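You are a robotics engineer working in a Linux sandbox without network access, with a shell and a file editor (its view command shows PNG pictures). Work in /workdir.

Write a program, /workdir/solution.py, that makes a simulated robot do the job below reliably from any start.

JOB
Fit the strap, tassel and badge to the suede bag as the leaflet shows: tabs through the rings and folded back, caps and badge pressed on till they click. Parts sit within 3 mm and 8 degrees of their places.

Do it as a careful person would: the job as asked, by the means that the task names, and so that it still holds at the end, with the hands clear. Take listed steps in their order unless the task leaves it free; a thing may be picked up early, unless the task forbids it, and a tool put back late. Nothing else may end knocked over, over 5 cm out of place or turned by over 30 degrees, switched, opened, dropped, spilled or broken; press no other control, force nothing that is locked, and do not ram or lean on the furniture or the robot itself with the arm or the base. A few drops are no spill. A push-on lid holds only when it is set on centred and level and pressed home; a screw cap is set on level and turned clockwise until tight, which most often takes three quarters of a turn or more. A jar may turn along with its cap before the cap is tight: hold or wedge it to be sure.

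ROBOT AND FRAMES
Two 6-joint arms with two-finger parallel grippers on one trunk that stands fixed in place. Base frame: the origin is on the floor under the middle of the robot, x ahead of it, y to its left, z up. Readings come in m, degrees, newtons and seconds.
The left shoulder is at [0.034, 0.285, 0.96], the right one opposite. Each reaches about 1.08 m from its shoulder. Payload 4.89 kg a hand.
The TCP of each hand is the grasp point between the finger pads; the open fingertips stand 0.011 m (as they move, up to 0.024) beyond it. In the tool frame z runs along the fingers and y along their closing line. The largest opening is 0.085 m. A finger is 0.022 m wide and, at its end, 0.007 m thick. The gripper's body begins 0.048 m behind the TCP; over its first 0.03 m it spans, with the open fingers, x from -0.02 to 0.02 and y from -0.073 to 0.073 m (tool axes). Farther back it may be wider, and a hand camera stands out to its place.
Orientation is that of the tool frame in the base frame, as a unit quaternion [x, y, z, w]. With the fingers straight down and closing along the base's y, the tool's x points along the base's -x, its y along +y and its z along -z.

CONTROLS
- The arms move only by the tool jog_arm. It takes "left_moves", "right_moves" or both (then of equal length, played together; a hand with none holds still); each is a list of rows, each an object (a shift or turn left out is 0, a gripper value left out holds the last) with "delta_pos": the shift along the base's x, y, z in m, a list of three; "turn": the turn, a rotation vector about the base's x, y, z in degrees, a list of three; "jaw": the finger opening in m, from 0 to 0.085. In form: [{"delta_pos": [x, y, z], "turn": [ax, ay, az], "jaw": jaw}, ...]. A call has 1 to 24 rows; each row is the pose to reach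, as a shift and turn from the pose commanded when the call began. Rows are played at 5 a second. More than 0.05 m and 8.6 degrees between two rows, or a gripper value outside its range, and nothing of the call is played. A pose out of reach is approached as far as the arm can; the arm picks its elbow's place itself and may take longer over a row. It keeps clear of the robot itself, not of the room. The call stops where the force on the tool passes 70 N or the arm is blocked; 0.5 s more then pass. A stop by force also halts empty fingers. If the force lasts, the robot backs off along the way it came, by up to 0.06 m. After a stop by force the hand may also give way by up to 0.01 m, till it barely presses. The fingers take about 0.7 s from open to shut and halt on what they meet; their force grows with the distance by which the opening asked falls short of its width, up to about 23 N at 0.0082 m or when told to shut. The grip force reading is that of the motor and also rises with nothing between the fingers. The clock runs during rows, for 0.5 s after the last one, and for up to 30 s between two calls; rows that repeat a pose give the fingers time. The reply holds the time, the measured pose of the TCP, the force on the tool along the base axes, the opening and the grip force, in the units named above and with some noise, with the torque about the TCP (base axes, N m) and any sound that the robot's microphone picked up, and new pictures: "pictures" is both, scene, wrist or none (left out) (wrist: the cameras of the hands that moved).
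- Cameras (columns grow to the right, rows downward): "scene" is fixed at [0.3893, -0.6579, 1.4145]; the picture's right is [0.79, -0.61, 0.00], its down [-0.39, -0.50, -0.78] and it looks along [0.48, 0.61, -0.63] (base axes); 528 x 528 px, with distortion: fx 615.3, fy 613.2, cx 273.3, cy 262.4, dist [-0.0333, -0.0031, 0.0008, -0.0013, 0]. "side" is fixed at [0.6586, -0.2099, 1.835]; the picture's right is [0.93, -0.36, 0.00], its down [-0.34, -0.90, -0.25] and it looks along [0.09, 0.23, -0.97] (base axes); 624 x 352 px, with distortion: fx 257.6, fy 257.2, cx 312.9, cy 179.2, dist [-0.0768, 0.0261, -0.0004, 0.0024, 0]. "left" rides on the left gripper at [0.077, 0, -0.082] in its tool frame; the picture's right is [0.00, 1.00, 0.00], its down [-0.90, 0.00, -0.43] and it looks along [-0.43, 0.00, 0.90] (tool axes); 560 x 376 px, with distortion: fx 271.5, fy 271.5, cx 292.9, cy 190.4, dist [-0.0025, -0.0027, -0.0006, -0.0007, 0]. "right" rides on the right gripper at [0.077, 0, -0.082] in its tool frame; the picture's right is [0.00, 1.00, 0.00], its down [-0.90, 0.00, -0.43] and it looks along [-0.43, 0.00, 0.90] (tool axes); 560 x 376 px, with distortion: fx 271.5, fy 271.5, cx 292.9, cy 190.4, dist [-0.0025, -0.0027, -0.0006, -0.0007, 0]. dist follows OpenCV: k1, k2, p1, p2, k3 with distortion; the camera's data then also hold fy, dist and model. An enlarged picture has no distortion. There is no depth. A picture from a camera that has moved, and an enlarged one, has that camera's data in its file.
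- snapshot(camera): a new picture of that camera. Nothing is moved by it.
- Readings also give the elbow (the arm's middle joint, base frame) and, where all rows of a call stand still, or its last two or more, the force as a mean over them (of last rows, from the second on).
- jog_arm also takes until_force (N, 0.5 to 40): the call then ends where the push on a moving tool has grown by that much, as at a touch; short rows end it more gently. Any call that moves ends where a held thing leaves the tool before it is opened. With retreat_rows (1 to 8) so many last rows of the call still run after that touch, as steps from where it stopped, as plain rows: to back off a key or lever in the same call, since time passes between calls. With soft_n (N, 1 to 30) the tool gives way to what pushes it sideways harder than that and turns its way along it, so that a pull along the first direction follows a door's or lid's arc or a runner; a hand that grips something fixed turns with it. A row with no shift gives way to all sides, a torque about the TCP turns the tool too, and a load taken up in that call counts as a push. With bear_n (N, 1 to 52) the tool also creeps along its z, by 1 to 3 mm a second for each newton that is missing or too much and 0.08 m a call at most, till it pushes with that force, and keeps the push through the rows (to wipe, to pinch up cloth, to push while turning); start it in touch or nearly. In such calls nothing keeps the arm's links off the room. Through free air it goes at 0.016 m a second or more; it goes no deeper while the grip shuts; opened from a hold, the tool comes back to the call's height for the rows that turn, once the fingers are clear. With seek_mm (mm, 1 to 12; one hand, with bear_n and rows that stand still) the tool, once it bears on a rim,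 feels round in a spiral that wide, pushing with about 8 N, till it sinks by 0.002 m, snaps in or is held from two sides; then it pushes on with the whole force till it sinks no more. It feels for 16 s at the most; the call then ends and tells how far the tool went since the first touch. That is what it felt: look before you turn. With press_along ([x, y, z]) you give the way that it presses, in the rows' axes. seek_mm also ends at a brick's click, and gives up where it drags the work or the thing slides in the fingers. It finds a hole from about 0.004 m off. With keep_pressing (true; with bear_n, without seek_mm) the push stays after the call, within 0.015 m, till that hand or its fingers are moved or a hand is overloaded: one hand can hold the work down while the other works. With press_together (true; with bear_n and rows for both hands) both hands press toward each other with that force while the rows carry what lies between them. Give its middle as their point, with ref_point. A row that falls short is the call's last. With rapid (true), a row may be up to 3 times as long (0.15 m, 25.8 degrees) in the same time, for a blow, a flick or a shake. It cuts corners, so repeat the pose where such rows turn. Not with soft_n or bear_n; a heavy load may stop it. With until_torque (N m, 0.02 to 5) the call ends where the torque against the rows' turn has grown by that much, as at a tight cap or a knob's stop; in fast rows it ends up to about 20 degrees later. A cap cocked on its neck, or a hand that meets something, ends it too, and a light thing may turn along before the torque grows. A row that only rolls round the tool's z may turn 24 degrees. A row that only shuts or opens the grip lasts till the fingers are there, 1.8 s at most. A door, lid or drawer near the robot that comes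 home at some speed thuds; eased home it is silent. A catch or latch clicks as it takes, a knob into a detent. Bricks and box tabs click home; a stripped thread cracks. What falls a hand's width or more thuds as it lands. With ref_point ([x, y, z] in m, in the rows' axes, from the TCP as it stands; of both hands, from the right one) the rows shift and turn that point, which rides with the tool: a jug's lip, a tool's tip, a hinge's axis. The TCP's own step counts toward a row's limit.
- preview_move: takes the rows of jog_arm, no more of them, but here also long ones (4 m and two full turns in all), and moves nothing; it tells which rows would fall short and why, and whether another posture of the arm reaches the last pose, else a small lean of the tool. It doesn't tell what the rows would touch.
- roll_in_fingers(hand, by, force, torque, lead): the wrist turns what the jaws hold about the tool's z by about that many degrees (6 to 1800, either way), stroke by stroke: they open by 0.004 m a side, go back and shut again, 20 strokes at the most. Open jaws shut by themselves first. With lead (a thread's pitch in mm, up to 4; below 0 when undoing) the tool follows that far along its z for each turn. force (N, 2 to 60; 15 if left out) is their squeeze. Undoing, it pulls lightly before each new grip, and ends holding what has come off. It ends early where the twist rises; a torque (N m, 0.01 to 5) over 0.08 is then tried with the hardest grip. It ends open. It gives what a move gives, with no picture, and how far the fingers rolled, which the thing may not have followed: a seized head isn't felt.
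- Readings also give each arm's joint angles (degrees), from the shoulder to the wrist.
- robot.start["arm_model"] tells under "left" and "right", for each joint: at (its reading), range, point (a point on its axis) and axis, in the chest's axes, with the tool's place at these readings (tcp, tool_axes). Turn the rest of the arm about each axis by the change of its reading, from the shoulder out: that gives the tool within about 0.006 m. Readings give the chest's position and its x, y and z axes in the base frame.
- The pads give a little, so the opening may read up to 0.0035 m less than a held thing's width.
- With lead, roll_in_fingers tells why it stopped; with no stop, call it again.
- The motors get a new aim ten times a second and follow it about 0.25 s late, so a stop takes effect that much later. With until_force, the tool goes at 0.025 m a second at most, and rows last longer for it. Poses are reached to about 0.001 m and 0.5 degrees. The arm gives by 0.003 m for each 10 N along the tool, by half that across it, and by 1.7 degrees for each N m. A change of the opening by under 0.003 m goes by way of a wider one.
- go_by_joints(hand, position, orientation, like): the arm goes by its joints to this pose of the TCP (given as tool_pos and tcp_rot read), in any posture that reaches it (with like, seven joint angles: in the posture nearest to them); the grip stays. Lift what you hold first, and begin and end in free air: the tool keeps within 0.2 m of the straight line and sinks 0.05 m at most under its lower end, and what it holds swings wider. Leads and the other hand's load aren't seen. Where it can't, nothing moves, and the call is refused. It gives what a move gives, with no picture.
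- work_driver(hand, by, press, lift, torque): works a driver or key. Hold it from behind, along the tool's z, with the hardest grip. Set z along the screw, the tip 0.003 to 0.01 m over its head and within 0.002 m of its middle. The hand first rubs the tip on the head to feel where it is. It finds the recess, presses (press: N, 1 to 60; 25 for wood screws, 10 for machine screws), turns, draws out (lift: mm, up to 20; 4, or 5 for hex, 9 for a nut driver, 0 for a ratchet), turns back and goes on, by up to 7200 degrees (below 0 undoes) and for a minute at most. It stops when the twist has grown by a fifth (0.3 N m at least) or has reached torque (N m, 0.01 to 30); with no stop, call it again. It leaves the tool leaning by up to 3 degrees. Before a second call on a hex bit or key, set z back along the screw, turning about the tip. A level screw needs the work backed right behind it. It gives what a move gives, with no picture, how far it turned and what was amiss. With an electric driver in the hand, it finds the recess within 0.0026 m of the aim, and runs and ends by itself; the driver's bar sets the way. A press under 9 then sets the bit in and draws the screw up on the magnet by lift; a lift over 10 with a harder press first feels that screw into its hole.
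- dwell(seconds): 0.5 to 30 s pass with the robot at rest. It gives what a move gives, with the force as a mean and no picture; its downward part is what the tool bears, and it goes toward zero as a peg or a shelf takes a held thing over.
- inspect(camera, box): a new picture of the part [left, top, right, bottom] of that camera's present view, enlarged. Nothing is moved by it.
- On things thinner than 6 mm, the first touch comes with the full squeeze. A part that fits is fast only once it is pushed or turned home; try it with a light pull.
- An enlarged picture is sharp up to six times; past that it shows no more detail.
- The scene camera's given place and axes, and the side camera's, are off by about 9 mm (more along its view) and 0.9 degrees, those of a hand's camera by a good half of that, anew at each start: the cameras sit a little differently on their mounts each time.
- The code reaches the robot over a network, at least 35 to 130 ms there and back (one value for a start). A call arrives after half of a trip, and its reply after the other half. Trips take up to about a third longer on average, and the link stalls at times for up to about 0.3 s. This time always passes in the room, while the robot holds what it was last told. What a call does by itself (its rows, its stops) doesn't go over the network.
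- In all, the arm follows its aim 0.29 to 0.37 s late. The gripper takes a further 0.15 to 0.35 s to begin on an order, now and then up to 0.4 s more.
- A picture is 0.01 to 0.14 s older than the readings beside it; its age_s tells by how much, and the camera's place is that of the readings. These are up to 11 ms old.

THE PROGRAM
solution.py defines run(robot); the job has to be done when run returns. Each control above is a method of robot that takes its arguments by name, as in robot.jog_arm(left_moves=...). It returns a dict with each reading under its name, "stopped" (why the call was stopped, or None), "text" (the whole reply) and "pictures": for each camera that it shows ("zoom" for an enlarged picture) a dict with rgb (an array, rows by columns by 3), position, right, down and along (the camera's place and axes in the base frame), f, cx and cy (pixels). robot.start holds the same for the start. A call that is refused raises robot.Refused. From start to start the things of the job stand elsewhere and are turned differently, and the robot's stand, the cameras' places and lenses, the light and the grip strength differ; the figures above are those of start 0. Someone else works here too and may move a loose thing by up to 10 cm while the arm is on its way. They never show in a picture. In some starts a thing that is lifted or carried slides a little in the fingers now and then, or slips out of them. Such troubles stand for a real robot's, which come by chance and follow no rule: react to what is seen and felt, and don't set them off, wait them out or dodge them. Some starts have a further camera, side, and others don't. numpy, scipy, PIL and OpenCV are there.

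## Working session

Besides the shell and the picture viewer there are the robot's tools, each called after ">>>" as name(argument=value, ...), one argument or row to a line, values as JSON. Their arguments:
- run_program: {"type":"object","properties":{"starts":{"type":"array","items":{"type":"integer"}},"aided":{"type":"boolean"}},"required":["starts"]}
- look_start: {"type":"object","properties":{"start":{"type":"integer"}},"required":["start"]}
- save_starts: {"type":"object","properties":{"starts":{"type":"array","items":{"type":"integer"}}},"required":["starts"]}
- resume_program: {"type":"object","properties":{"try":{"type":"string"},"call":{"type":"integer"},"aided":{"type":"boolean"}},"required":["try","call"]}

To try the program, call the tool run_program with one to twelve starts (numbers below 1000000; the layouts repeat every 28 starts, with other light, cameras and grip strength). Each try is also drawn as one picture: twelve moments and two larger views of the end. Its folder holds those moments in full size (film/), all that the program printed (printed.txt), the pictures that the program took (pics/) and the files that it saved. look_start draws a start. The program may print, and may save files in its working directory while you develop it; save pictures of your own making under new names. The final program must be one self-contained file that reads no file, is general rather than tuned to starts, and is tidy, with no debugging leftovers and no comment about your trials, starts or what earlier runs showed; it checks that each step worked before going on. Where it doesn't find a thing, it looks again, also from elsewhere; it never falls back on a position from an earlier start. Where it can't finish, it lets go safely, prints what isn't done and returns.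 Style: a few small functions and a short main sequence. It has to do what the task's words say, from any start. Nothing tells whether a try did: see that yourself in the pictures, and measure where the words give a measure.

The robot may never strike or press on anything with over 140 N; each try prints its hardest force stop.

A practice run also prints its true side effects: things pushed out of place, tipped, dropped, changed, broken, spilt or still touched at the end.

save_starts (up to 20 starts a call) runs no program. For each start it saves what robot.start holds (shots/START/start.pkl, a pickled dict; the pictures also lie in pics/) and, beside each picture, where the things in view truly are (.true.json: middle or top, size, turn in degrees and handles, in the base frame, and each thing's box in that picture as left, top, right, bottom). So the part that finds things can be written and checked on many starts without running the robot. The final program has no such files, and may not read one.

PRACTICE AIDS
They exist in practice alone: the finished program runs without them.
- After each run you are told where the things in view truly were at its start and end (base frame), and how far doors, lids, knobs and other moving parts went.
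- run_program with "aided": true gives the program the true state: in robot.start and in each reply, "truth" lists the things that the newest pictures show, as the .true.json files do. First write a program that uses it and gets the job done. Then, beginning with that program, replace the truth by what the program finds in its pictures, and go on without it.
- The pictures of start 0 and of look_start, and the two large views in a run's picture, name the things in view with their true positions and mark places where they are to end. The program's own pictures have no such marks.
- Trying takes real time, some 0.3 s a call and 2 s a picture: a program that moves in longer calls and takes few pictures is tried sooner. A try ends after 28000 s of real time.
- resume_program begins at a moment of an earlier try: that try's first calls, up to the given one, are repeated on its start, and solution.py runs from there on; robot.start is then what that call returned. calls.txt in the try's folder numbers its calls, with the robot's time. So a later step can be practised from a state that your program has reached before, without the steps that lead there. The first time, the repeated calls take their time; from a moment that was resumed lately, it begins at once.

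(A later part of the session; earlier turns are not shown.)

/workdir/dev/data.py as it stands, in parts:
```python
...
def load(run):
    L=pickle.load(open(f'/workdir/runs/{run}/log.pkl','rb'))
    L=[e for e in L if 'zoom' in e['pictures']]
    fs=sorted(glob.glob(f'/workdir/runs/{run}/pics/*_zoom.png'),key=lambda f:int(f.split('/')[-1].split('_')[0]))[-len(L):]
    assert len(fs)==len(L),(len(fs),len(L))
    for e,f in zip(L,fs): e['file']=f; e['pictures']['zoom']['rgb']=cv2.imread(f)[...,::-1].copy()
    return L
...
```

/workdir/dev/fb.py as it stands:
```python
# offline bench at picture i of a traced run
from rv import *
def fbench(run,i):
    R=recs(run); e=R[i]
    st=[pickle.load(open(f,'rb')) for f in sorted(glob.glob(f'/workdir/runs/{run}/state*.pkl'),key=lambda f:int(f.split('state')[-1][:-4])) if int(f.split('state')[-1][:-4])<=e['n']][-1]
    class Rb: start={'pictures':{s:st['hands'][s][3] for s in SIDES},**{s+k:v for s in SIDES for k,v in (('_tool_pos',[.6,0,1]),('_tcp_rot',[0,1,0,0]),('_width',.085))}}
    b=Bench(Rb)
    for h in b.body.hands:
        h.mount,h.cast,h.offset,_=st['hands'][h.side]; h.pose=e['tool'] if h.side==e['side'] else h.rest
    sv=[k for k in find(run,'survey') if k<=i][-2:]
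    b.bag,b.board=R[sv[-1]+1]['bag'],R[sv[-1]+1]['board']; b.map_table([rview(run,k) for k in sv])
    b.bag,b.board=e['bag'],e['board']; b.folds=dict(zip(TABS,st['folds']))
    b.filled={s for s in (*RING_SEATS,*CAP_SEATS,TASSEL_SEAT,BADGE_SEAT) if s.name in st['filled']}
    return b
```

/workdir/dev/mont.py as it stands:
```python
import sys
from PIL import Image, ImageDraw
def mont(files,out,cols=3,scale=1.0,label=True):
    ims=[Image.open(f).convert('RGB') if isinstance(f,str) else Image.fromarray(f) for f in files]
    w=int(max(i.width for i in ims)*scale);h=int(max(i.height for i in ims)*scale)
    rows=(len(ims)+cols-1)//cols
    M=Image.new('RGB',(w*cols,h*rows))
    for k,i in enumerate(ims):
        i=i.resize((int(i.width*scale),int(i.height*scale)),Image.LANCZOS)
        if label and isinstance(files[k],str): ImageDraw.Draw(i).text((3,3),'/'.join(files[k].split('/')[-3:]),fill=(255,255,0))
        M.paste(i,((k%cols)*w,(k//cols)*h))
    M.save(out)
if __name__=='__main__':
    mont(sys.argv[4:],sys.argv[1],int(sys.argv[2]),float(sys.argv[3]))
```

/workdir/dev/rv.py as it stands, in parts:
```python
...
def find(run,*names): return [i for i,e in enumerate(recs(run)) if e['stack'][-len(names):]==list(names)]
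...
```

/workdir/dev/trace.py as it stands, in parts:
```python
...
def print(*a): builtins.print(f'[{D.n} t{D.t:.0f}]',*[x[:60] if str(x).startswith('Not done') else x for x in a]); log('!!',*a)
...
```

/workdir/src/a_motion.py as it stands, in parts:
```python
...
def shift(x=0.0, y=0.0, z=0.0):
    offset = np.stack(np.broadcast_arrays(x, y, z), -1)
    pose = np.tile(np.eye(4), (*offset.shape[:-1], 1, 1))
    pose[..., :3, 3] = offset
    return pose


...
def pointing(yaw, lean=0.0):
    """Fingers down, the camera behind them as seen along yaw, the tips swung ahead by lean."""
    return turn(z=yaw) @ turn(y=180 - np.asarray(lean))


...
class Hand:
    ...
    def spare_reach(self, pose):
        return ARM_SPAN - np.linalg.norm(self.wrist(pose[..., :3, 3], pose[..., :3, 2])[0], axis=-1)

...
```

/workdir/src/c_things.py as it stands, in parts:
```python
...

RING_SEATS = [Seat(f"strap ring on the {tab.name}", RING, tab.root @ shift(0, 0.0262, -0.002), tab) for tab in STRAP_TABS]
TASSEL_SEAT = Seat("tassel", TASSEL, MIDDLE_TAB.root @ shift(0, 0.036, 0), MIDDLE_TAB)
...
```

>>> run_program(
  starts=[36,38,39,56,57,59,62,68],
  aided=true,
)

```text
start 36: the program ran to its end; ended at 414 s after 216 calls; force stops 0; side effects: none; picture: runs/024_start36/film.png
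truly, at the start (base frame, m): tan suede bag middle [0.851, 0.073, 0.775], turned 178.0 degrees; red tassel middle [0.652, -0.214, 0.756], turned 108.0 degrees; strap ring middle [0.75, 0.505, 0.745], turned 159.0 degrees; strap ring middle [0.661, 0.3, 0.745], turned -166.0 degrees; rivet cap middle [0.894, -0.103, 0.745], turned -77.0 degrees; rivet cap middle [0.923, -0.151, 0.745], turned -171.0 degrees; rivet cap middle [0.852, -0.171, 0.754], turned 109.0 degrees; rivet cap middle [0.881, -0.357, 0.745], turned -46.0 degrees; rivet cap middle [0.695, -0.285, 0.754], turned -67.0 degrees; brass badge middle [0.756, -0.234, 0.761], turned -82.0 degrees; rivet board middle [0.737, -0.186, 0.749], turned -82.0 degrees; looped shoulder strap middle [0.691, 0.293, 0.76], its own corners [[0.733, 0.494, 0.745], [0.677, 0.288, 0.746], [0.653, 0.282, 0.746], [0.755, 0.485, 0.745]], 79% lying open; right leather tab middle [0.758, 0.006, 0.831], turned to -0.0 degrees (shut 90.0, open 0.0); middle leather tab middle [0.85, 0.049, 0.821], turned to 0.0 degrees (shut 90.0, open 0.0)
truly, at the end (base frame, m): tan suede bag middle [0.817, 0.107, 0.775], turned -27.0 degrees; red tassel middle [0.652, -0.215, 0.756], turned 108.0 degrees; strap ring middle [0.741, -0.052, 0.753], turned -21.0 degrees; strap ring middle [0.591, 0.25, 0.746], turned 97.0 degrees; rivet cap middle [0.894, -0.103, 0.745], turned -77.0 degrees; rivet cap middle [0.923, -0.151, 0.745], turned -171.0 degrees; rivet cap middle [0.852, -0.171, 0.754], turned 109.0 degrees; rivet cap middle [0.881, -0.357, 0.745], turned -46.0 degrees; rivet cap middle [0.695, -0.285, 0.754], turned -67.0 degrees; brass badge middle [0.756, -0.235, 0.761], turned -82.0 degrees; left leather tab middle [0.768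, 0.21, 0.831], turned to 0.2 degrees (shut 90.0, open 0.0)
truly, parts that move: right leather tab turns from 90 (shut) to 0 (open) degrees: -0 at the start, -0 to 0.2 on the way, 0.2 at the end; middle leather tab turns from 90 (shut) to 0 (open) degrees: 0 at the start, -14.8 to 0 on the way, -13.9 at the end; left leather tab turns from 90 (shut) to 0 (open) degrees: -0 at the start, -0 to 0.2 on the way, 0.2 at the end
[55 t115] hang the strap: the bag is not where it was
[106 t204] hang the strap: the left hand did not get through: None
[134 t250] hang the strap: there is no way to roll the strap ring over
[154 t287] hang the strap: there is no way to roll the strap ring over
[174 t324] hang the strap: there is no way to roll the strap ring over
[194 t363] hang the strap: there is no way to roll the strap ring over
[213 t400] hang the strap: there is no way to roll the strap ring over
[216 t414] Not done: hang the strap; fold the right-hand tab; fold the 
[216 t414] real 401 pics 94

start 38: the program ran to its end; ended at 778 s after 408 calls; force stops 0; side effects: none; picture: runs/024_start38/film.png
truly, at the start (base frame, m): tan suede bag middle [0.766, -0.098, 0.775], turned -90.0 degrees; red tassel middle [0.634, -0.484, 0.758], turned 76.0 degrees; strap ring middle [0.718, 0.326, 0.745], turned -139.0 degrees; strap ring middle [0.709, 0.167, 0.745], turned 171.0 degrees; rivet cap middle [0.905, -0.325, 0.745], turned -65.0 degrees; rivet cap middle [0.858, -0.546, 0.745], turned 155.0 degrees; rivet cap middle [0.824, -0.278, 0.745], turned -102.0 degrees; rivet cap middle [0.866, -0.505, 0.754], turned -115.0 degrees; rivet cap middle [0.924, -0.262, 0.745], turned -114.0 degrees; brass badge middle [0.761, -0.458, 0.761],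 turned -91.0 degrees; rivet board middle [0.75, -0.408, 0.749], turned -91.0 degrees; looped shoulder strap middle [0.778, 0.149, 0.758], its own corners [[0.719, 0.306, 0.745], [0.718, 0.149, 0.745], [0.695, 0.153, 0.746], [0.737, 0.321, 0.745]], 96% lying open; left leather tab middle [0.837, -0.009, 0.831], turned to 0.0 degrees (shut 90.0, open 0.0); right leather tab middle [0.836, -0.188, 0.831], turned to 0.0 degrees (shut 90.0, open 0.0); middle leather tab middle [0.791, -0.098, 0.821], turned to -0.0 degrees (shut 90.0, open 0.0)
truly, at the end (base frame, m): tan suede bag middle [0.741, -0.111, 0.775], turned 0.0 degrees; red tassel middle [0.741, -0.122, 0.803], turned -180.0 degrees; strap ring middle [0.65, -0.013, 0.801], turned 0.0 degrees; strap ring middle [0.831, -0.014, 0.801], turned -4.0 degrees; rivet cap middle [0.651, -0.062, 0.81], turned -32.0 degrees; rivet cap middle [0.741, -0.062, 0.81], turned -169.0 degrees; rivet cap middle [0.651, -0.084, 0.81], turned -103.0 degrees; rivet cap middle [0.831, -0.061, 0.81], turned -77.0 degrees; rivet cap middle [0.831, -0.083, 0.81], turned -56.0 degrees; brass badge middle [0.816, -0.152, 0.8], turned 0.0 degrees
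truly, parts that move: left leather tab turns from 90 (shut) to 0 (open) degrees: 0 at the start, 0 to 90 on the way, 90 at the end; right leather tab turns from 90 (shut) to 0 (open) degrees: 0 at the start, 0 to 90 on the way, 89.9 at the end; middle leather tab turns from 90 (shut) to 0 (open) degrees: -0 at the start, -0.4 to 90 on the way, 90 at the end
[95 t209] hang the strap: the strap is too tangled to follow
[408 t778] Strap, tassel and badge are fitted.
[408 t778] real 767 pics 117

start 39: the program ran to its end; ended at 630 s after 373 calls; force stops 0; side effects: none; picture: runs/024_start39/film.png
truly, at the start (base frame, m): tan suede bag middle [0.744, 0.077, 0.775], turned -90.0 degrees; red tassel middle [0.768, -0.235, 0.756], turned 76.0 degrees; strap ring middle [0.753, 0.432, 0.745], turned -5.0 degrees; strap ring middle [0.679, 0.372, 0.749], turned 45.0 degrees; rivet cap middle [0.9, -0.035, 0.745], turned 177.0 degrees; rivet cap middle [0.894, -0.129, 0.754], turned -136.0 degrees; rivet cap middle [0.878, -0.415, 0.745], turned 16.0 degrees; rivet cap middle [0.603, -0.001, 0.745], turned 45.0 degrees; rivet cap middle [1.003, -0.259, 0.745], turned 64.0 degrees; brass badge middle [0.847, -0.287, 0.761], turned -72.0 degrees; left leather tab middle [0.815, 0.167, 0.831], turned to 0.0 degrees (shut 90.0, open 0.0); middle leather tab middle [0.769, 0.077, 0.821], turned to -0.0 degrees (shut 90.0, open 0.0); rivet board middle [0.821, -0.243, 0.749], turned -72.0 degrees; right leather tab middle [0.815, -0.013, 0.831], turned to 0.0 degrees (shut 90.0, open 0.0); looped shoulder strap middle [0.688, 0.521, 0.754], its own corners [[0.766, 0.447, 0.746], [0.66, 0.375, 0.746], [0.676, 0.391, 0.753], [0.742, 0.449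, 0.745]], 100% lying open
truly, at the end (base frame, m): tan suede bag middle [0.71, 0.146, 0.775], turned -9.0 degrees; red tassel middle [0.708, 0.135, 0.803], turned 170.0 degrees; strap ring middle [0.637, 0.256, 0.801], turned -10.0 degrees; strap ring middle [0.815, 0.227, 0.801], turned -13.0 degrees; rivet cap middle [0.803, 0.158, 0.81], turned -122.0 degrees; rivet cap middle [0.718, 0.194, 0.81], turned -112.0 degrees; rivet cap middle [0.626, 0.188, 0.81], turned 81.0 degrees; rivet cap middle [0.807, 0.18, 0.81], turned 59.0 degrees; rivet cap middle [0.629, 0.209, 0.81], turned 115.0 degrees; brass badge middle [0.777, 0.093, 0.8], turned -10.0 degrees; left leather tab middle [0.628, 0.203, 0.803], turned to 90.0 degrees (shut 90.0, open 0.0); middle leather tab middle [0.717, 0.188, 0.803], turned to 90.0 degrees (shut 90.0, open 0.0); looped shoulder strap middle [0.749, 0.371, 0.77], its own corners [[0.652, 0.269, 0.8], [0.807, 0.246, 0.8], [0.831, 0.24, 0.8], [0.628, 0.273, 0.8]], 98% lying open
truly, parts that move: left leather tab turns from 90 (shut) to 0 (open) degrees: 0 at the start, 0 to 90 on the way, 90 at the end; middle leather tab turns from 90 (shut) to 0 (open) degrees: -0 at the start, -0.6 to 90 on the way, 90 at the end; right leather tab turns from 90 (shut) to 0 (open) degrees: 0 at the start, 0 to 90 on the way, 90 at the end
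[373 t630] Strap, tassel and badge are fitted.
[373 t630] real 590 pics 103

start 56: the program ran to its end; ended at 641 s after 367 calls; force stops 0; side effects: none; picture: runs/024_start56/film.png
truly, at the start (base frame, m): tan suede bag middle [0.793, 0.036, 0.775], turned -171.0 degrees; red tassel middle [0.925, -0.384, 0.752], turned -135.0 degrees; strap ring middle [0.783, 0.494, 0.745], turned 6.0 degrees; strap ring middle [0.791, 0.277, 0.745], turned -19.0 degrees; rivet cap middle [0.724, -0.269, 0.754], turned 6.0 degrees; rivet cap middle [0.772, -0.401, 0.745], turned -120.0 degrees; rivet cap middle [0.95, -0.2, 0.747], turned -92.0 degrees; rivet cap middle [0.947, -0.297, 0.745], turned -61.0 degrees; rivet cap middle [0.695, -0.124, 0.747], turned -175.0 degrees; brass badge middle [0.832, -0.307, 0.761], turned -91.0 degrees; right leather tab middle [0.715, -0.047, 0.831], turned to 0.0 degrees (shut 90.0, open 0.0); rivet board middle [0.82, -0.257, 0.749], turned -91.0 degrees; middle leather tab middle [0.797, 0.012, 0.821], turned to -0.0 degrees (shut 90.0, open 0.0); left leather tab middle [0.893, -0.019, 0.831], turned to 0.0 degrees (shut 90.0, open 0.0); looped shoulder strap middle [0.821, 0.498, 0.749], its own corners [[0.793, 0.511, 0.745], [0.785, 0.296, 0.746], [0.808, 0.288, 0.746], [0.769, 0.509, 0.745]], 100% lying open
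truly, at the end (base frame, m): tan suede bag middle [0.741, 0.057, 0.775], turned 1.0 degrees; red tassel middle [0.74, 0.046, 0.803], turned 180.0 degrees; strap ring middle [0.65, 0.152, 0.801], turned 1.0 degrees; strap ring middle [0.832, 0.156, 0.801], turned -4.0 degrees; rivet cap middle [0.831, 0.086, 0.81], turned 58.0 degrees; rivet cap middle [0.83, 0.108, 0.81], turned -70.0 degrees; rivet cap middle [0.74, 0.106, 0.81], turned -72.0 degrees; rivet cap middle [0.651, 0.084, 0.81], turned -115.0 degrees; rivet cap middle [0.65, 0.106, 0.81], turned -70.0 degrees; brass badge middle [0.816, 0.017, 0.8], turned 1.0 degrees; looped shoulder strap middle [0.744, 0.284, 0.768], its own corners [[0.661, 0.168, 0.8], [0.821, 0.173, 0.8], [0.845, 0.171, 0.8], [0.637, 0.168, 0.8]], 100% lying open
truly, parts that move: right leather tab turns from 90 (shut) to 0 (open) degrees: 0 at the start, 0 to 90 on the way, 90 at the end; middle leather tab turns from 90 (shut) to 0 (open) degrees: -0 at the start, -0.2 to 90 on the way, 90 at the end; left leather tab turns from 90 (shut) to 0 (open) degrees: 0 at the start, 0 to 90 on the way, 89.9 at the end
[367 t640] Strap, tassel and badge are fitted.
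[367 t640] real 576 pics 106

start 57: the program ran to its end; ended at 846 s after 491 calls; force stops 0; side effects: none; picture: runs/024_start57/film.png
truly, at the start (base frame, m): tan suede bag middle [0.767, 0.021, 0.775], turned -81.0 degrees; red tassel middle [0.626, -0.216, 0.751], turned 21.0 degrees; strap ring middle [0.677, 0.345, 0.745], turned -179.0 degrees; strap ring middle [0.763, 0.272, 0.745], turned -153.0 degrees; rivet cap middle [0.698, -0.246, 0.754], turned -86.0 degrees; rivet cap middle [0.907, -0.324, 0.745], turned 97.0 degrees; rivet cap middle [0.891, -0.215, 0.747], turned 163.0 degrees; rivet cap middle [0.725, -0.418, 0.754], turned -171.0 degrees; rivet cap middle [0.814, -0.251, 0.754], turned -20.0 degrees; brass badge middle [0.78, -0.37, 0.761], turned -90.0 degrees; looped shoulder strap middle [0.761, 0.226, 0.757], its own corners [[0.665, 0.329, 0.745], [0.781, 0.264, 0.746], [0.76, 0.253, 0.746], [0.689, 0.329, 0.745]], 75% lying open; left leather tab middle [0.824, 0.12, 0.831], turned to -0.0 degrees (shut 90.0, open 0.0); middle leather tab middle [0.791, 0.024, 0.821], turned to 0.0 degrees (shut 90.0, open 0.0); rivet board middle [0.768, -0.32, 0.749], turned -90.0 degrees
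truly, at the end (base frame, m): tan suede bag middle [0.734, 0.0, 0.775], turned 1.0 degrees; red tassel middle [0.735, -0.012, 0.803], turned -179.0 degrees; strap ring middle [0.642, 0.093, 0.801], turned 1.0 degrees; strap ring middle [0.824, 0.099, 0.801], turned -1.0 degrees; rivet cap middle [0.823, 0.029, 0.81], turned -29.0 degrees; rivet cap middle [0.643, 0.048, 0.81], turned 175.0 degrees; rivet cap middle [0.733, 0.049, 0.81], turned 157.0 degrees; rivet cap middle [0.823, 0.051, 0.81], turned -120.0 degrees; rivet cap middle [0.643, 0.026, 0.81], turned 60.0 degrees; brass badge middle [0.809, -0.04, 0.8], turned 1.0 degrees; looped shoulder strap middle [0.731, 0.227, 0.769], its own corners [[0.654, 0.11, 0.8], [0.812, 0.115, 0.8], [0.836, 0.115, 0.8], [0.63, 0.109, 0.8]], 98% lying open
truly, parts that move: left leather tab turns from 90 (shut) to 0 (open) degrees: -0 at the start, -1.1 to 90 on the way, 89.7 at the end; middle leather tab turns from 90 (shut) to 0 (open) degrees: 0 at the start, -1.1 to 90 on the way, 90 at the end; right leather tab turns from 90 (shut) to 0 (open) degrees: -0 at the start, -0 to 90 on the way, 90 at the end
[107 t219] hang the strap: the strap is too tangled to follow
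[152 t298] hang the strap: the strap is too tangled to follow
[491 t846] Strap, tassel and badge are fitted.
[491 t846] real 885 pics 146

start 59: the program ran to its end; ended at 772 s after 460 calls; force stops 0; side effects: none; picture: runs/024_start59/film.png
truly, at the start (base frame, m): tan suede bag middle [0.796, 0.072, 0.775], turned -180.0 degrees; red tassel middle [0.678, -0.215, 0.756], turned -65.0 degrees; strap ring middle [0.618, 0.411, 0.745], turned -66.0 degrees; strap ring middle [0.593, 0.197, 0.745], turned -4.0 degrees; rivet cap middle [0.917, -0.115, 0.745], turned 73.0 degrees; rivet cap middle [0.843, -0.383, 0.745], turned -112.0 degrees; rivet cap middle [0.889, -0.155, 0.747], turned 94.0 degrees; rivet cap middle [0.892, -0.393, 0.745], turned -174.0 degrees; rivet cap middle [0.858, -0.246, 0.754], turned 8.0 degrees; brass badge middle [0.773, -0.265, 0.761], turned -77.0 degrees; rivet board middle [0.75, -0.219, 0.749], turned -77.0 degrees; looped shoulder strap middle [0.681, 0.373, 0.751], its own corners [[0.637, 0.406, 0.745], [0.582, 0.214, 0.745], [0.606, 0.212, 0.746], [0.628, 0.428, 0.745]], 81% lying open; right leather tab middle [0.707, 0.001, 0.831], turned to 0.0 degrees (shut 90.0, open 0.0); middle leather tab middle [0.797, 0.047, 0.821], turned to -0.0 degrees (shut 90.0, open 0.0); left leather tab middle [0.887, 0.001, 0.831], turned to 0.0 degrees (shut 90.0, open 0.0)
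truly, at the end (base frame, m): tan suede bag middle [0.763, 0.046, 0.775], turned 0.0 degrees; red tassel middle [0.762, 0.033, 0.803], turned -180.0 degrees; strap ring middle [0.673, 0.142, 0.801], turned 4.0 degrees; strap ring middle [0.853, 0.144, 0.801], turned 0.0 degrees; rivet cap middle [0.853, 0.096, 0.81], turned 93.0 degrees; rivet cap middle [0.673, 0.095, 0.81], turned -55.0 degrees; rivet cap middle [0.763, 0.094, 0.81], turned 70.0 degrees; rivet cap middle [0.853, 0.074, 0.81], turned -115.0 degrees; rivet cap middle [0.673, 0.073, 0.81], turned -52.0 degrees; brass badge middle [0.838, 0.005, 0.8], turned 0.0 degrees; looped shoulder strap middle [0.762, 0.273, 0.769], its own corners [[0.684, 0.159, 0.8], [0.841, 0.16, 0.8], [0.865, 0.16, 0.8], [0.66, 0.157, 0.8]], 96% lying open
truly, parts that move: right leather tab turns from 90 (shut) to 0 (open) degrees: 0 at the start, -1.4 to 90 on the way, 89.7 at the end; middle leather tab turns from 90 (shut) to 0 (open) degrees: -0 at the start, -0.3 to 90 on the way, 90 at the end; left leather tab turns from 90 (shut) to 0 (open) degrees: 0 at the start, 0 to 90 on the way, 89.9 at the end
[100 t205] hang the strap: the strap is too tangled to follow
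[460 t772] Strap, tassel and badge are fitted.
[460 t772] real 775 pics 127

start 62: the program ran to its end; ended at 474 s after 274 calls; force stops 0; side effects: sb cap is still touched; picture: runs/024_start62/film.png
truly, at the start (base frame, m): tan suede bag middle [0.866, -0.186, 0.775], turned -64.0 degrees; red tassel middle [0.724, -0.584, 0.756], turned 59.0 degrees; strap ring middle [0.83, 0.244, 0.745], turned -102.0 degrees; strap ring middle [0.713, 0.077, 0.745], turned 74.0 degrees; rivet cap middle [0.745, -0.467, 0.754], turned 71.0 degrees; rivet cap middle [0.807, -0.44, 0.754], turned -160.0 degrees; rivet cap middle [0.856, -0.383, 0.747], turned -166.0 degrees; rivet cap middle [0.924, -0.55, 0.745], turned 152.0 degrees; rivet cap middle [0.597, -0.319, 0.745], turned -115.0 degrees; brass badge middle [0.811, -0.581, 0.761], turned -77.0 degrees; looped shoulder strap middle [0.745, 0.192, 0.757], its own corners [[0.843, 0.229, 0.745], [0.695, 0.07, 0.745], [0.701, 0.093, 0.745], [0.848, 0.253, 0.745]], 99% lying open
truly, at the end (base frame, m): tan suede bag middle [0.758, -0.092, 0.775], turned 0.0 degrees; red tassel middle [0.724, -0.584, 0.756], turned 59.0 degrees; strap ring middle [0.668, 0.004, 0.801], turned 1.0 degrees; strap ring middle [0.847, 0.006, 0.801], turned 0.0 degrees; rivet cap middle [0.745, -0.467, 0.754], turned 71.0 degrees; rivet cap middle [0.807, -0.44, 0.754], turned -160.0 degrees; rivet cap middle [0.856, -0.383, 0.747], turned -166.0 degrees; rivet cap middle [0.924, -0.55, 0.745], turned 152.0 degrees; rivet cap middle [0.775, -0.109, 0.864], turned -87.0 degrees; brass badge middle [0.811, -0.581, 0.761], turned -77.0 degrees; middle leather tab middle [0.758, -0.068, 0.821], turned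 to -0.9 degrees (shut 90.0, open 0.0); right leather tab middle [0.847, -0.05, 0.803], turned to 90.0 degrees (shut 90.0, open 0.0); left leather tab middle [0.667, -0.05, 0.803], turned to 90.0 degrees (shut 90.0, open 0.0); looped shoulder strap middle [0.76, 0.137, 0.77], its own corners [[0.68, 0.02, 0.8], [0.835, 0.022, 0.8], [0.859, 0.022, 0.8], [0.656, 0.02, 0.8]], 90% lying open; leaflet middle [1.185, -0.144, 0.873], turned -96.0 degrees; rivet board middle [0.788, -0.535, 0.749], turned -77.0 degrees
truly, parts that move: middle leather tab turns from 90 (shut) to 0 (open) degrees: -0 at the start, -0.9 to 0.8 on the way, -0.9 at the end; left leather tab turns from 90 (shut) to 0 (open) degrees: 0 at the start, 0 to 90 on the way, 90 at the end; right leather tab turns from 90 (shut) to 0 (open) degrees: 0 at the start, 0 to 90 on the way, 90 at the end
[62 t121] hang the strap: the left hand did not get through: stopped in row 24 (left hand): the force on the tool changed by as much as was asked; the commanded pose now lies on the row's line, as far along as the tool got
[222 t422] press on cap 1 of the right-hand tab: the right hand did not get through: None
[226 t427] press on cap 1 of the right-hand tab: the right hand did not get through: None
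[230 t431] press on cap 1 of the right-hand tab: the right hand did not get through: None
[234 t435] press on cap 1 of the right-hand tab: the right hand did not get through: None
[238 t439] press on cap 1 of the right-hand tab: the right hand did not get through: None
[242 t443] press on cap 1 of the right-hand tab: the right hand did not get through: None
[246 t446] press on cap 1 of the right-hand tab: the right hand did not get through: None
[250 t450] take the hands clear: the right hand did not get through: None
[254 t454] take the hands clear: the right hand did not get through: None
[258 t458] take the hands clear: the right hand did not get through: None
[262 t462] take the hands clear: the right hand did not get through: None
[266 t466] take the hands clear: the right hand did not get through: None
[270 t470] take the hands clear: the right hand did not get through: None
[274 t474] take the hands clear: the right hand did not get through: None
[274 t474] Not done: press on cap 1 of the right-hand tab; press on cap
[274 t474] real 475 pics 68

start 68: the program ran to its end; ended at 792 s after 481 calls; force stops 0; side effects: none; picture: runs/024_start68/film.png
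truly, at the start (base frame, m): tan suede bag middle [0.838, -0.017, 0.775], turned 106.0 degrees; red tassel middle [0.865, -0.317, 0.753], turned -89.0 degrees; strap ring middle [0.788, 0.459, 0.745], turned -117.0 degrees; strap ring middle [0.695, 0.254, 0.745], turned -101.0 degrees; rivet cap middle [0.747, -0.209, 0.747], turned -158.0 degrees; rivet cap middle [0.779, -0.409, 0.754], turned 143.0 degrees; rivet cap middle [0.641, -0.318, 0.754], turned -14.0 degrees; rivet cap middle [0.695, -0.289, 0.754], turned 33.0 degrees; rivet cap middle [0.814, -0.435, 0.745], turned -97.0 degrees; brass badge middle [0.733, -0.367, 0.761], turned -88.0 degrees; right leather tab middle [0.745, 0.05, 0.831], turned to 0.0 degrees (shut 90.0, open 0.0); left leather tab middle [0.794, -0.123, 0.831], turned to 0.0 degrees (shut 90.0, open 0.0); rivet board middle [0.72, -0.318, 0.749], turned -88.0 degrees; middle leather tab middle [0.814, -0.024, 0.821], turned to -0.0 degrees (shut 90.0, open 0.0); looped shoulder strap middle [0.868, 0.311, 0.749], its own corners [[0.796, 0.442, 0.746], [0.713, 0.263, 0.746], [0.708, 0.239, 0.746], [0.807, 0.463, 0.746]], 94% lying open
truly, at the end (base frame, m): tan suede bag middle [0.742, 0.077, 0.775], turned -9.0 degrees; red tassel middle [0.74, 0.066, 0.803], turned 171.0 degrees; strap ring middle [0.669, 0.189, 0.801], turned -10.0 degrees; strap ring middle [0.847, 0.157, 0.801], turned -13.0 degrees; rivet cap middle [0.658, 0.119, 0.81], turned -124.0 degrees; rivet cap middle [0.839, 0.111, 0.81], turned 156.0 degrees; rivet cap middle [0.661, 0.14, 0.81], turned 32.0 degrees; rivet cap middle [0.836, 0.09, 0.81], turned 92.0 degrees; rivet cap middle [0.75, 0.125, 0.81], turned 30.0 degrees; brass badge middle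 [0.81, 0.024, 0.8], turned -9.0 degrees; left leather tab middle [0.66, 0.134, 0.803], turned to 90.0 degrees (shut 90.0, open 0.0); rivet board middle [0.72, -0.318, 0.749], turned -88.0 degrees; looped shoulder strap middle [0.785, 0.301, 0.769], its own corners [[0.683, 0.203, 0.8], [0.839, 0.176, 0.8], [0.862, 0.17, 0.8], [0.66, 0.207, 0.8]], 99% lying open
truly, parts that move: right leather tab turns from 90 (shut) to 0 (open) degrees: 0 at the start, 0 to 90 on the way, 89.9 at the end; left leather tab turns from 90 (shut) to 0 (open) degrees: 0 at the start, 0 to 90 on the way, 90 at the end; middle leather tab turns from 90 (shut) to 0 (open) degrees: -0 at the start, -15 to 90 on the way, 90 at the end
[100 t193] hang the strap: the fingers cannot get at the strap ring
[481 t792] Strap, tassel and badge are fitted.
[481 t792] real 798 pics 134
```

```bash
cd /workdir; sed -n '/^4[3-9] t/,/^13[0-4] t.*!!/p' runs/024_start36/trace.txt | grep -v "follow_strap\|look \|track_bag\|search" | sed 's/strap ring on the//' | cut -c1-190 | head -50; echo; sed -n '/^21[0-9] t/,/^226 t/p' runs/024_start62/trace.txt | cut -c1-330 | tail -12;  sed -n '/^5[4-9] t/,/^62 t.*!!/p' runs/024_start62/trace.txt | cut -c1-200 | tail -9
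```

```text
43 t84  read_strap  right-hand tab (176, '(-101.6 135.8 -46.7)') TRUE L
43 t84  way_to_seat Load[(-0.0 15.0 19.6) z[-0. -0. -1.] x[ 0.  1. -0.] w0.024] (90.0 101.2 5.0)y0.0t0 
43 t84  > take  left (729.8 413.3 745.0)y-185.3t0 Load[(-0.0 15.0 19.6) z[-0. -0. -1.] x[ 0.  1. -0.] w0.024]
51 t106   . l (728.6 398.8 764.5) F [0.1, 0.0, -0.1] w 0.0237
51 t106  > thread   right-hand tab left (90.0 101.2 5.0)y0.0t0
52 t111   . l (831.1 359.6 969.4) F [-1.2, -1.9, -2.4] w 0.0237
53 t112   . l (835.9 358.1 979.0) F [-1.0, -1.7, -2.4] w 0.0237
55 t115  !! hang the strap: the bag is not where it was
55 t115  > let_go 
55 t115   > put_down  left (842.0 246.0 745.1)y1.9t1
56 t118    . l (843.9 258.7 780.3) F [2.4, 2.0, 6.4] w 0.0237
57 t119    . l (843.6 260.9 774.9) F [-0.6, 0.0, 1.8] w 0.0237 stopped in row 4 (left hand): F
58 t120    . l (843.6 260.8 775.0) F [0.5, 0.0, 2.1] w 0.0237 stopped in row 2 (left hand): F
60 t123   put_down  TRUE d(27.0 6.0 10.9)y-177.0t104
63 t127  survey  (810.7 107.3 796.0)y-24.2t0TRUE bag (-1.7 2.1 -20.0)y-1t0
66 t131  fit_lying 0.451 (876.4 251.4 744.3)y-8.6t169 TRUE d(-7.4 0.6 11.7)y-177.0t104
67 t131  fit_lying 0.250 (786.4 309.6 756.0)y-222.1t90 TRUE d(82.6 -57.6 -0.0)y-177.0t104
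68 t131  fit_lying 0.256 (803.7 335.1 756.0)y-217.9t90 TRUE d(65.3 -83.1 0.0)y-177.0t104
69 t131  fit_lying 0.241 (763.4 239.4 812.0)y75.5t90 TRUE d(-91.4 51.6 -55.0)y102.0t69
70 t131  fit_lying 0.212 (829.4 209.0 812.0)y-114.6t90 TRUE d(39.6 43.0 -56.0)y-177.0t104
72 t136   fit_lying 0.242 (775.6 289.0 753.3)y-33.6t69 TRUE d(93.4 -37.0 2.7)y-177.0t104
74 t140   fit_lying 0.153 (773.7 286.3 751.8)y-39.3t64 TRUE d(95.3 -34.3 4.2)y-177.0t104
74 t140  examine  
76 t142   fit_lying 0.379 (868.0 252.8 757.0)y-13.9t111 TRUE d(1.0 -0.8 -1.0)y-177.0t104
78 t147   fit_lying 0.330 (868.1 252.2 756.6)y-16.0t110 TRUE d(0.9 -0.2 -0.6)y-177.0t104
78 t147  examine (868.1 252.2 756.6)y-16.0t110 
78 t147  ways_to_hold n=201 
84 t158  read_strap  left-hand tab (-317, '(-128.1 124.4 -40.8)') TRUE L
84 t158  way_to_seat   
84 t158  way_to_roll Load[(-14.6 12.8 -16.2) z[0.67 0.01 0.74] x[ 0. -1.  0.] w0.0225] Load[(9.0 -39.0 0.0) z[0. 1. 0.] x[ 1. -0. -0.] w0.004] (900.9 308.0 956.0)y-49.1t117 (900.9 308.0 956.
84 t158  > take  left (868.1 252.2 756.6)y-16.0t110 Load[(-14.6 12.8 -16.2) z[0.67 0.01 0.74] x[ 0. -1.  0.] w0.0225]
92 t180   . l (862.8 269.3 774.9) F [0.2, 0.2, 1.6] w 0.0112
92 t180  > roll_over   left-hand tab
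92 t180   way_to_roll Load[(-22.3 12.4 -0.0) z[1.   0.01 0.  ] x[ 0. -1.  0.] w0.011] Load[(9.0 -39.0 0.0) z[0. 1. 0.] x[ 1. -0. -0.] w0.004] (900.9 308.0 956.0)y-49.1t72 (900.9 308.0 956.0)
93 t184   > hand_over left right Load[(9.0 -39.0 0.0) z[0. 1. 0.] x[ 1. -0. -0.] w0.004]
102 t196    . r (870.5 284.2 966.1) F [-0.8, 1.4, -0.3] w 0.0044
105 t202   > hand_over right left Load[(0.0 18.9 20.5) z[-0.   -0.12 -0.99] x[-0.  -1.   0.1] w0.024]
106 t204    . l (914.0 349.9 1010.4) F [-0.3, 0.1, -0.4] w 0.0485 left hand out of reach, approached as far as the arm can: row 1 (row 1: joint 3 at its end (1 is at the should
106 t204  !! hang the strap: the left hand did not get through: None
106 t204  > let_go 
108 t206   . l (913.2 353.3 1017.1) F [-0.3, -0.3, 0.2] w 0.0647 left hand out of reach, approached as far as the arm can: row 2 (row 2: joint 3 at its end (1 is at the should
108 t206   > put_down  right (740.0 -36.0 762.9)y-48.7t25
113 t217    . r (719.2 -65.5 780.7) F [0.0, -0.2, 0.5] w 0.004 the right forearm leant on something, up to 23 N
114 t219    . r (719.4 -67.2 778.8) F [0.6, -0.2, 1.9] w 0.004 the right forearm leant on something, up to 23 N stopped in row 2 (right hand): F
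116 t222   put_down  TRUE d(1.0 -16.0 -9.9)y-21.0t21
119 t227  survey  (818.7 103.8 796.0)y-26.5t0TRUE bag (-2.9 2.1 -21.0)y-1t0
122 t232  fit_lying 0.577 (740.1 -52.4 753.0)y-17.7t27 TRUE d(0.9 0.4 -0.0)y-21.0t21
123 t232  fit_lying 0.272 (760.9 1.7 749.5)y-198.7t159 TRUE d(-19.9 -53.7 3.5)y-21.0t21
124 t232  fit_lying 0.126 (846.3 -180.5 761.0)y15.1t50 TRUE d(-105.3 128.5 -8.0)y-21.0t21
126 t235   fit_lying 0.546 (740.5 -52.2 751.9)y-17.0t24 TRUE d(0.5 0.2 1.1)y-21.0t21

214 t410    look r pic 67
214 t410    search 0.50 (597.2 -318.6 745.0)y-233.6t0
220 t418    . r (596.7 -318.6 765.5) F [0.8, -0.9, -0.4] w 0.0137
221 t419    . l (838.7 -50.0 909.6) F [-0.7, -0.6, 0.2] w 0.0852 left hand out of reach, approached as far as the arm can: row 1 (row 1: joint 3 at its end (1 is at the should
222 t422    . r (782.2 -112.8 881.2) F [-3.3, -4.6, -1.3] w 0.0137 right hand out of reach, approached as far as the arm can: row 12 (row 12: the arm would meet the other arm; s
222 t422  !! press on cap 1 of the right-hand tab: the right hand did not get through: None
222 t422  > let_go 
223 t423   . l (839.8 -47.7 910.6) F [1.4, 4.9, 1.9] w 0.0852
224 t424   . l (838.9 -47.2 927.3) F [0.2, 3.1, -2.5] w 0.0852 left hand out of reach, approached as far as the arm can: row 3 (row 3: joint 3 at its end (1 is at the should
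224 t424   > put_down  right (784.0 -274.0 745.1)y-206.7t1
225 t426    . l (813.7 -4.6 945.5) F [27.5, -14.7, -3.3] w 0.0852 left hand out of reach, approached as far as the arm can: row 3 (row 3: the arm would meet the other arm; shor
226 t427    . r (773.2 -108.6 884.6) F [-23.7, 8.7, 4.9] w 0.0137 right hand out of reach, approached as far as the arm can: row 1 (row 1: the arm would meet the other arm; sho
59 t112   look l pic 25
59 t112    search 0.42 (758.8 -97.4 796.0)y0.7t0
59 t112   track_bag  TRUE bag (-0.8 5.4 -21.0)y-1t0
59 t112   measure_fold 0.000 TRUE right lea -0.0; middle le -0.8; left leat 0.0
59 t112    search 0.23 (-15.2 0.2 23.6)y-90.0t173
59 t112    search 0.23 (-15.9 0.2 22.9)y-89.9t172
59 t112   check_grip  TRUE d(-0.6 0.9 0.5)y1.0t0
62 t121   . l (849.4 9.4 834.4) F [0.0, 0.5, 0.5] w 0.0242 stopped in row 24 (left hand): F
62 t121  !! hang the strap: the left hand did not get through: stopped in row 24 (left hand): the force on the tool changed by as much as was asked; the commanded pose now lies on the row's line, as f
```

```bash
cd /workdir; sed -n '95,283p' src/a_motion.py
```

```text
def at_height(pose, z):
    return raised(pose, z - pose[..., 2, 3])


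def pointing(yaw, lean=0.0):
    """Fingers down, the camera behind them as seen along yaw, the tips swung ahead by lean."""
    return turn(z=yaw) @ turn(y=180 - np.asarray(lean))


def grid(xs, ys, zs):
    return np.array(list(itertools.product(*map(np.atleast_1d, (xs, ys, zs)))), float)


# ---------------------------------------------------------------- the robot

ARM_BASE = np.array([0.06, 0.42, 0.96])
ARM_SPAN, WRIST_OFFSET, WRIST_LINK, HAND_LENGTH = 0.811, 0.134, 0.1, 0.242
ROLL_LIMIT, WIDEST = 172, 0.085
ROW_SHIFT, ROW_TURN, MOST_ROWS = 0.046, 8.2, 24
MOUNT = shift(0.077, 0, -0.082) @ turn(y=-25.47) @ turn(z=90)


def tip_length(width):
    """How far the fingertips stand beyond the TCP at an opening."""
    return np.interp(width, [0, 0.02, 0.045, 0.065, WIDEST], [0.0242, 0.024, 0.0217, 0.0175, 0.011])


def finger_sections(width, margin=0.0):
    """Rings of points round each finger, from its tip to the palm, in the tool's frame."""
    tip, inner = tip_length(width), width / 2
    sections = [(tip + margin, 0.011, inner, inner + 0.007), (tip - 0.003, 0.011, inner, inner + 0.0075),
                (tip - 0.014, 0.011, inner, inner + 0.013), (tip - 0.039, 0.011, inner, inner + 0.02),
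                (tip - 0.043, 0.018, inner, inner + 0.028), (-0.05, 0.02, 0.012, max(inner + 0.031, 0.066))]
    finger = np.array([grid(np.linspace(-1, 1, 4) * (half + margin), [near - margin, far + margin], z)
                       for z, half, near, far in sections])
    return finger, finger * (1, -1, 1)


def hand_hull(*widths):
    """Points on the outside of a hand and its camera, with the fingers at each of the openings."""
    fingers = [finger for width in widths for finger in finger_sections(width)]
    halfway = [(finger[1:-1] + finger[2:]) / 2 for finger in fingers]
    body = carry(turn(z=np.arange(0, 360, 30)), [(0.045, 0, -0.08), (0.055, 0, -0.15), (0.07, 0, -0.25)])
    camera = carry(MOUNT, grid([-0.021, 0, 0.021], [-0.021, 0, 0.021], [0.003, -0.023]))
    plug = grid(-0.062, [-0.02, 0, 0.02], [-0.077, -0.125])
    return np.vstack([points.reshape(-1, 3) for points in (*fingers, *halfway, body, camera, plug)])


def camera_pose(picture):
    pose = shift(*picture["position"])
    pose[:3, :3] = Rotation.from_matrix(np.transpose([picture[key] for key in ("right", "down", "along")])).as_matrix()
    return pose


class Body:
    """The robot's controls and its two hands."""

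    def __init__(self, robot):
        self.robot = robot
        self.left, self.right = Hand(self, "left", 1), Hand(self, "right", -1)
        self.hands = (self.left, self.right)
        self.clicks = 0

    def call(self, name, **arguments):
        try:
            reply = getattr(self.robot, name)(**arguments)
        except self.robot.Refused as refusal:
            raise Setback(f"{name} was refused: {refusal}") from refusal
        for hand in self.hands:
            if hand.side + "_tool_pos" in reply:
                hand.read(reply)
        self.clicks += any(sound in reply["text"].partition("heard:")[2] for sound in ("click", "snap"))
        return reply

    def play(self, routes, jaw=None, **options):
        """Plays a list of poses for each hand, together; returns the last reply."""
        count = max(map(len, routes.values()))
        origin = {hand: hand.pose for hand in routes}
        for first in range(0, count, MOST_ROWS):
            moves = {}
            for hand, poses in routes.items():
                part = [poses[min(i, len(poses) - 1)] for i in range(first, min(count, first + MOST_ROWS))]
                moves[hand.side + "_moves"] = [
                    {"delta_pos": (pose - origin[hand])[:3, 3].tolist(),
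                     "turn": turn_between(origin[hand], pose).tolist(),
                     **({} if jaw is None else {"jaw": float(jaw)})} for pose in part]
                origin[hand] = part[-1]
            reply = self.call("jog_arm", **moves, **options)
            if reply["stopped"]:
                break
        return reply


class Hand:
    """One arm with its gripper and its camera."""

    def __init__(self, body, side, sign):
        self.body, self.side, self.sign = body, side, sign
        self.base = ARM_BASE * (1, sign, 1)
        self.rest = shift(0.6, 0.36 * sign, 1.17) @ pointing(0, 10)
        self.read(body.robot.start)
        self.lens = body.robot.start["pictures"][side]
        self.offset = shift(*(self.pose - camera_pose(self.lens) @ inverse(MOUNT))[:3, 3])
        self.mount, self.cast = MOUNT, np.zeros(2)
        self.load = None

    def read(self, reply):
        self.pose = shift(*reply[self.side + "_tool_pos"])
        self.pose[:3, :3] = Rotation.from_quat(reply[self.side + "_tcp_rot"]).as_matrix()
        self.width = reply[self.side + "_width"]

    @property
    def held(self):
        """The pose of the part in the fingers."""
        return self.pose @ inverse(self.load.grip)

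    def wrist(self, position, along):
        """The forearm's end as seen from the arm's base, the elbow's axis and the way of the wrist's link."""
        middle = position - HAND_LENGTH * along - self.base
        x, y = middle[..., 0], middle[..., 1]
        swing = np.arctan2(y, x) + self.sign * np.arcsin(np.minimum(1.0, WRIST_OFFSET / np.hypot(x, y)))
        across = np.stack([-np.sin(swing), np.cos(swing), 0 * swing], -1)
        link = unit(np.cross(along, across))
        return middle - WRIST_LINK * link + self.sign * WRIST_OFFSET * across, across, link

    def roll(self, pose):
        link = self.wrist(pose[..., :3, 3], pose[..., :3, 2])[2]
        return np.degrees(np.arctan2(np.sum(link * pose[..., :3, 1], -1), -np.sum(link * pose[..., :3, 0], -1)))

    def rolled(self, position, along, roll):
        """The tool's pose at a position, with the fingers along a direction and the wrist so rolled."""
        link = self.wrist(position, along)[2]
        pose = shift(*position.T)
        pose[..., :3, :3] = np.stack([-link, np.cross(link, along), along], -1)
        return pose @ turn(z=roll)

    def spare_reach(self, pose):
        return ARM_SPAN - np.linalg.norm(self.wrist(pose[..., :3, 3], pose[..., :3, 2])[0], axis=-1)

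    def drawn_in(self, pose):
        """A pose shifted toward the arm until it is within reach."""
        inward = unit((self.base - pose[..., :3, 3]) * (1, 1, 0)).T
        return shift(*(1.3 * np.maximum(0.005 - self.spare_reach(pose), 0) * inward)) @ pose

    def reaches(self, pose, spare=0.006):
        """Whether the arm can take a pose with its forearm well above the table."""
        forearm_end, across, _ = self.wrist(pose[..., :3, 3], pose[..., :3, 2])
        return ((self.spare_reach(pose) > spare) & (np.abs(self.roll(pose)) < ROLL_LIMIT)
                & (np.abs(np.sum(across * pose[..., :3, 2], -1)) < 0.85) & (forearm_end[..., 2] > -0.13))

    def between(self, start, goal, count):
        """Poses on the straight way, with the wrist rolling the way round that its joint allows."""
        position, along = (np.linspace(start[:3, i], goal[:3, i], count + 1) for i in (3, 2))
        return self.rolled(position, unit(along), np.linspace(self.roll(start), self.roll(goal), count + 1))

    def route(self, *poses, step=ROW_SHIFT):
        """Poses a row apart along the way through the given ones."""
        rows = []
        for start, goal in zip([self.pose, *poses], poses):
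            coarse = self.between(start, goal, 5)
            sweep = 5 * max(angle(*pair) for pair in zip(coarse, coarse[1:]))
            rows.extend(self.between(start, goal, int(max(gap(start, goal) / step, sweep / ROW_TURN)) + 1)[1:])
        return rows

    def move(self, *poses, step=ROW_SHIFT, **options):
        return self.body.play({self: self.route(*poses, step=step)}, **options)

    def ease(self, goal, within, **options):
        """Moves slowly to a pose nearby, and makes up for what the arm misses it by."""
        for _ in range(4):
            if self.move(goal, goal, step=0.006, **options)["stopped"] or gap(self.pose, goal) < within:
                break

    def set_jaw(self, jaw):
        return self.body.call("jog_arm", **{self.side + "_moves": [{"jaw": float(jaw)}]})

    def look(self, point=None, span=0.0):
        """The camera's whole view, or an enlarged one that spans a length round a point."""
        size = np.array(self.lens["rgb"].shape[1::-1])
        middle = half = size / 2
        if point is not None:
            local = carry(inverse(self.pose @ self.mount), point)
            scale = self.lens["f"] / max(local[2], 0.01)
            half = half * np.clip(scale * span / size[1], 1 / 6, 1)
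            middle = np.clip(scale * local[:2] + (self.lens["cx"], self.lens["cy"]), half, size - half)
        box = [round(value) for value in (*(middle - half), *(middle + half))]
        view = View(self, self.body.call("inspect", camera=self.side, box=box)["pictures"]["zoom"])
        self.pose = view.tool
        return view
```

```bash
cd /workdir; sed -n '/^20[2-9] t/,/^21[0-3] t.*take/p' runs/024_start62/trace.txt | grep -v "search\|track_bag"| cut -c1-250 | tail -16; grep -n "^20[3-8]\b\|^221\b" runs/024_start62/calls.txt | cut -c1-300; ls runs/024_start62; grep -l "joint . at its end" runs/*/trace.txt | tr '\n' ' '; python - <<'E'
import pickle
s=pickle.load(open('/workdir/shots/0/start.pkl','rb'))
for j in s['arm_model']['left'].items(): print(j)
print([k for k in s])
E
```

```text
203 t399  > fold  strap ring on the left-hand tab
203 t399  ===== press on cap 1 of the right-hand tab
203 t399  > press_on  cap 1 of the right-hand tab
204 t401   . l (846.1 -51.8 855.9) F [0.9, 0.0, -1.3] w 0.0852 left hand out of reach, approached as far as the arm can: row 1 (row 1: joint 3 at its end (1 is at the should
206 t402   look r pic 63
207 t402   look r pic 64
207 t402   fit_lying 0.210 (726.0 -583.6 756.0)y-27.2t86 TRUE d(19.0 116.6 -2.0)y71.0t0
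208 t402   look r pic 65
208 t402   fit_lying 0.557 (597.6 -318.7 745.0)y88.0t0 TRUE d(-0.6 -0.3 0.0)y-115.0t0
209 t404    . l (843.1 -51.3 876.4) F [-1.0, -0.4, 0.0] w 0.0852 left hand out of reach, approached as far as the arm can: row 1 (row 1: joint 3 at its end (1 is at the should
211 t407    look r pic 66
211 t407    fit_lying 0.504 (597.4 -318.7 745.0)y-233.4t0 TRUE d(-0.4 -0.3 -0.0)y-115.0t0
211 t407   examine (597.4 -318.7 745.0)y-233.4t0 
211 t407   ways_to_hold n=3474 
211 t407   way_to_seat Load[(0.0 0.0 20.1) z[-0. -0. -1.] x[ 0.3  1.  -0. ] w0.0136] (90.0 54.0 14.0)y-200.0t0 
211 t407   > take  right (597.4 -318.7 745.0)y-233.4t0 Load[(0.0 0.0 20.1) z[-0. -0. -1.] x[ 0.3  1.  -0. ] w0.0136]
203:203 399.2 s jog_arm
204:204 400.7 s jog_arm
205:205 401.8 s jog_arm
206:206 401.9 s inspect
207:207 402.4 s inspect
208:208 402.6 s inspect
221:221 419.1 s jog_arm
calls.txt
film
film.png
pics
printed.txt
res.pkl
solution.py
state0.pkl
state16.pkl
state164.pkl
state175.pkl
state180.pkl
state198.pkl
state203.pkl
state246.pkl
state29.pkl
state3.pkl
state9.pkl
trace.txt
views.pkl
runs/018_start6/trace.txt runs/019_start6/trace.txt runs/020_start10/trace.txt runs/020_start13/trace.txt runs/020_start4/trace.txt runs/021_start13/trace.txt runs/023_start38/trace.txt runs/024_start36/trace.txt runs/024_start62/trace.txt ('at', [11.0, 1.61, 0.0, 95.26, 96.87, 90.0, 10.98])
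('range', [[-170.0, 170.0], [-95.0, 112.0], [0.0, 0.0], [2.0, 164.0], [-66.0, 273.0], [-170.0, 170.0], [-175.0, 175.0]])
('point', [[0.06, 0.42, 0.0], [0.0337, 0.2845, 0.0], [0.0337, 0.2845, 0.0], [0.0704, 0.4108, 0.4248], [0.4524, 0.3366, 0.3779], [0.4282, 0.2119, 0.3779], [0.5264, 0.1928, 0.2779]])
('axis', [[0.0, 0.0, -1.0], [0.1908, 0.9816, 0.0], [0.0, 0.0, 0.0], [0.1908, 0.9816, 0.0], [-0.1908, -0.9816, 0.0], [0.9816, -0.1908, 0.0], [0.0, 0.0, 1.0]])
('slides', [False, False, False, False, False, False, False])
('tcp', [0.5263, 0.1928, 0.1359])
('tool_axes', [[-1.0, 0.0005, 0.0], [0.0005, 1.0, 0.0], [0.0, 0.0, -1.0]])
['stopped', 'text', 't', 'left_tool_pos', 'left_tcp_rot', 'left_contact_force', 'left_ft_torque', 'left_width', 'left_gripper_force', 'left_joint angles', 'left_elbow', 'right_tool_pos', 'right_tcp_rot', 'right_contact_force', 'right_ft_torque', 'right_width', 'right_gripper_force', 'right_joint angles', 'right_elbow', 'chest position', 'chest axes', 'pictures', 'arm_model']
```

```bash
cd /workdir/dev; grep "follow_strap" ../runs/024_start36/trace.txt | head -4; python - <<'E'
from fb import *
b=fbench('024_start62',62); h=b.body.left
for p in ((846.1,-51.8,855.9),(843.1,-51.3,876.4),(838.7,-50,909.6)): print(h.spare_reach(shift(*np.array(p)/1e3)@pointing(90)))
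print(find('024_start36','read_strap')[:3],find('024_start36','thread'),find('024_start36','survey'))
E
grep -h "joint . at its end" ../runs/02[013]*/trace.txt | cut -c1-140 | head; python rv.py 3 1 024_start36:11,17,18,19,21,22
```

```text
43 t84   follow_strap 0.385 n=35 right 188
43 t84   follow_strap 0.382 n=35 left- 55
43 t84   follow_strap 0.379 n=35 right 178
43 t84   follow_strap 0.378 n=35 left- 80
-0.007666656794720783
-0.008562100207223922
-0.011255482313355158
[17, 18, 19] [21] [0, 1, 8, 9, 11, 12, 22, 23, 40, 41, 51, 52, 62, 63, 73, 74, 84, 85]
491 t841   . l (867.6 106.5 877.4) F [-0.2, 0.1, 0.8] w 0.0852 left hand out of reach, approached as far as the arm can: row 3 (row 3: joint
492 t842   . l (865.3 107.7 898.5) F [-0.9, 0.1, 0.0] w 0.0852 left hand out of reach, approached as far as the arm can: row 1 (row 1: joint
188 t321   . l (841.3 198.0 809.6) F [0.4, -0.5, 0.2] w 0.0269 left hand out of reach, approached as far as the arm can: row 6 (row 6: joint
426 t735   . l (817.2 146.1 807.8) F [-0.5, -0.2, 0.3] w 0.0269 left hand out of reach, approached as far as the arm can: row 6 (row 6: join
556 t941   . l (840.4 -52.0 878.9) F [-0.1, 0.4, 0.5] w 0.0238 left hand out of reach, approached as far as the arm can: row 3 (row 3: joint
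557 t943   . l (839.3 -51.6 889.6) F [0.3, -0.4, 0.6] w 0.0853 left hand out of reach, approached as far as the arm can: row 1 (row 1: joint
172 t304   . l (859.9 434.5 811.0) F [0.2, -0.6, -0.4] w 0.0401 left hand out of reach, approached as far as the arm can: row 6 (row 6: join
409 t707   . l (829.4 374.8 792.2) F [0.8, 1.4, -0.3] w 0.0399 left hand out of reach, approached as far as the arm can: row 6 (row 6: joint
434 t750   . l (831.4 306.0 799.0) F [0.2, 0.1, 1.3] w 0.04 left hand out of reach, approached as far as the arm can: row 6 (row 6: joint 3 
214 t362   . l (841.1 -55.5 868.7) F [0.3, -0.1, 0.4] w 0.0852 left hand out of reach, approached as far as the arm can: row 1 (row 1: joint
```

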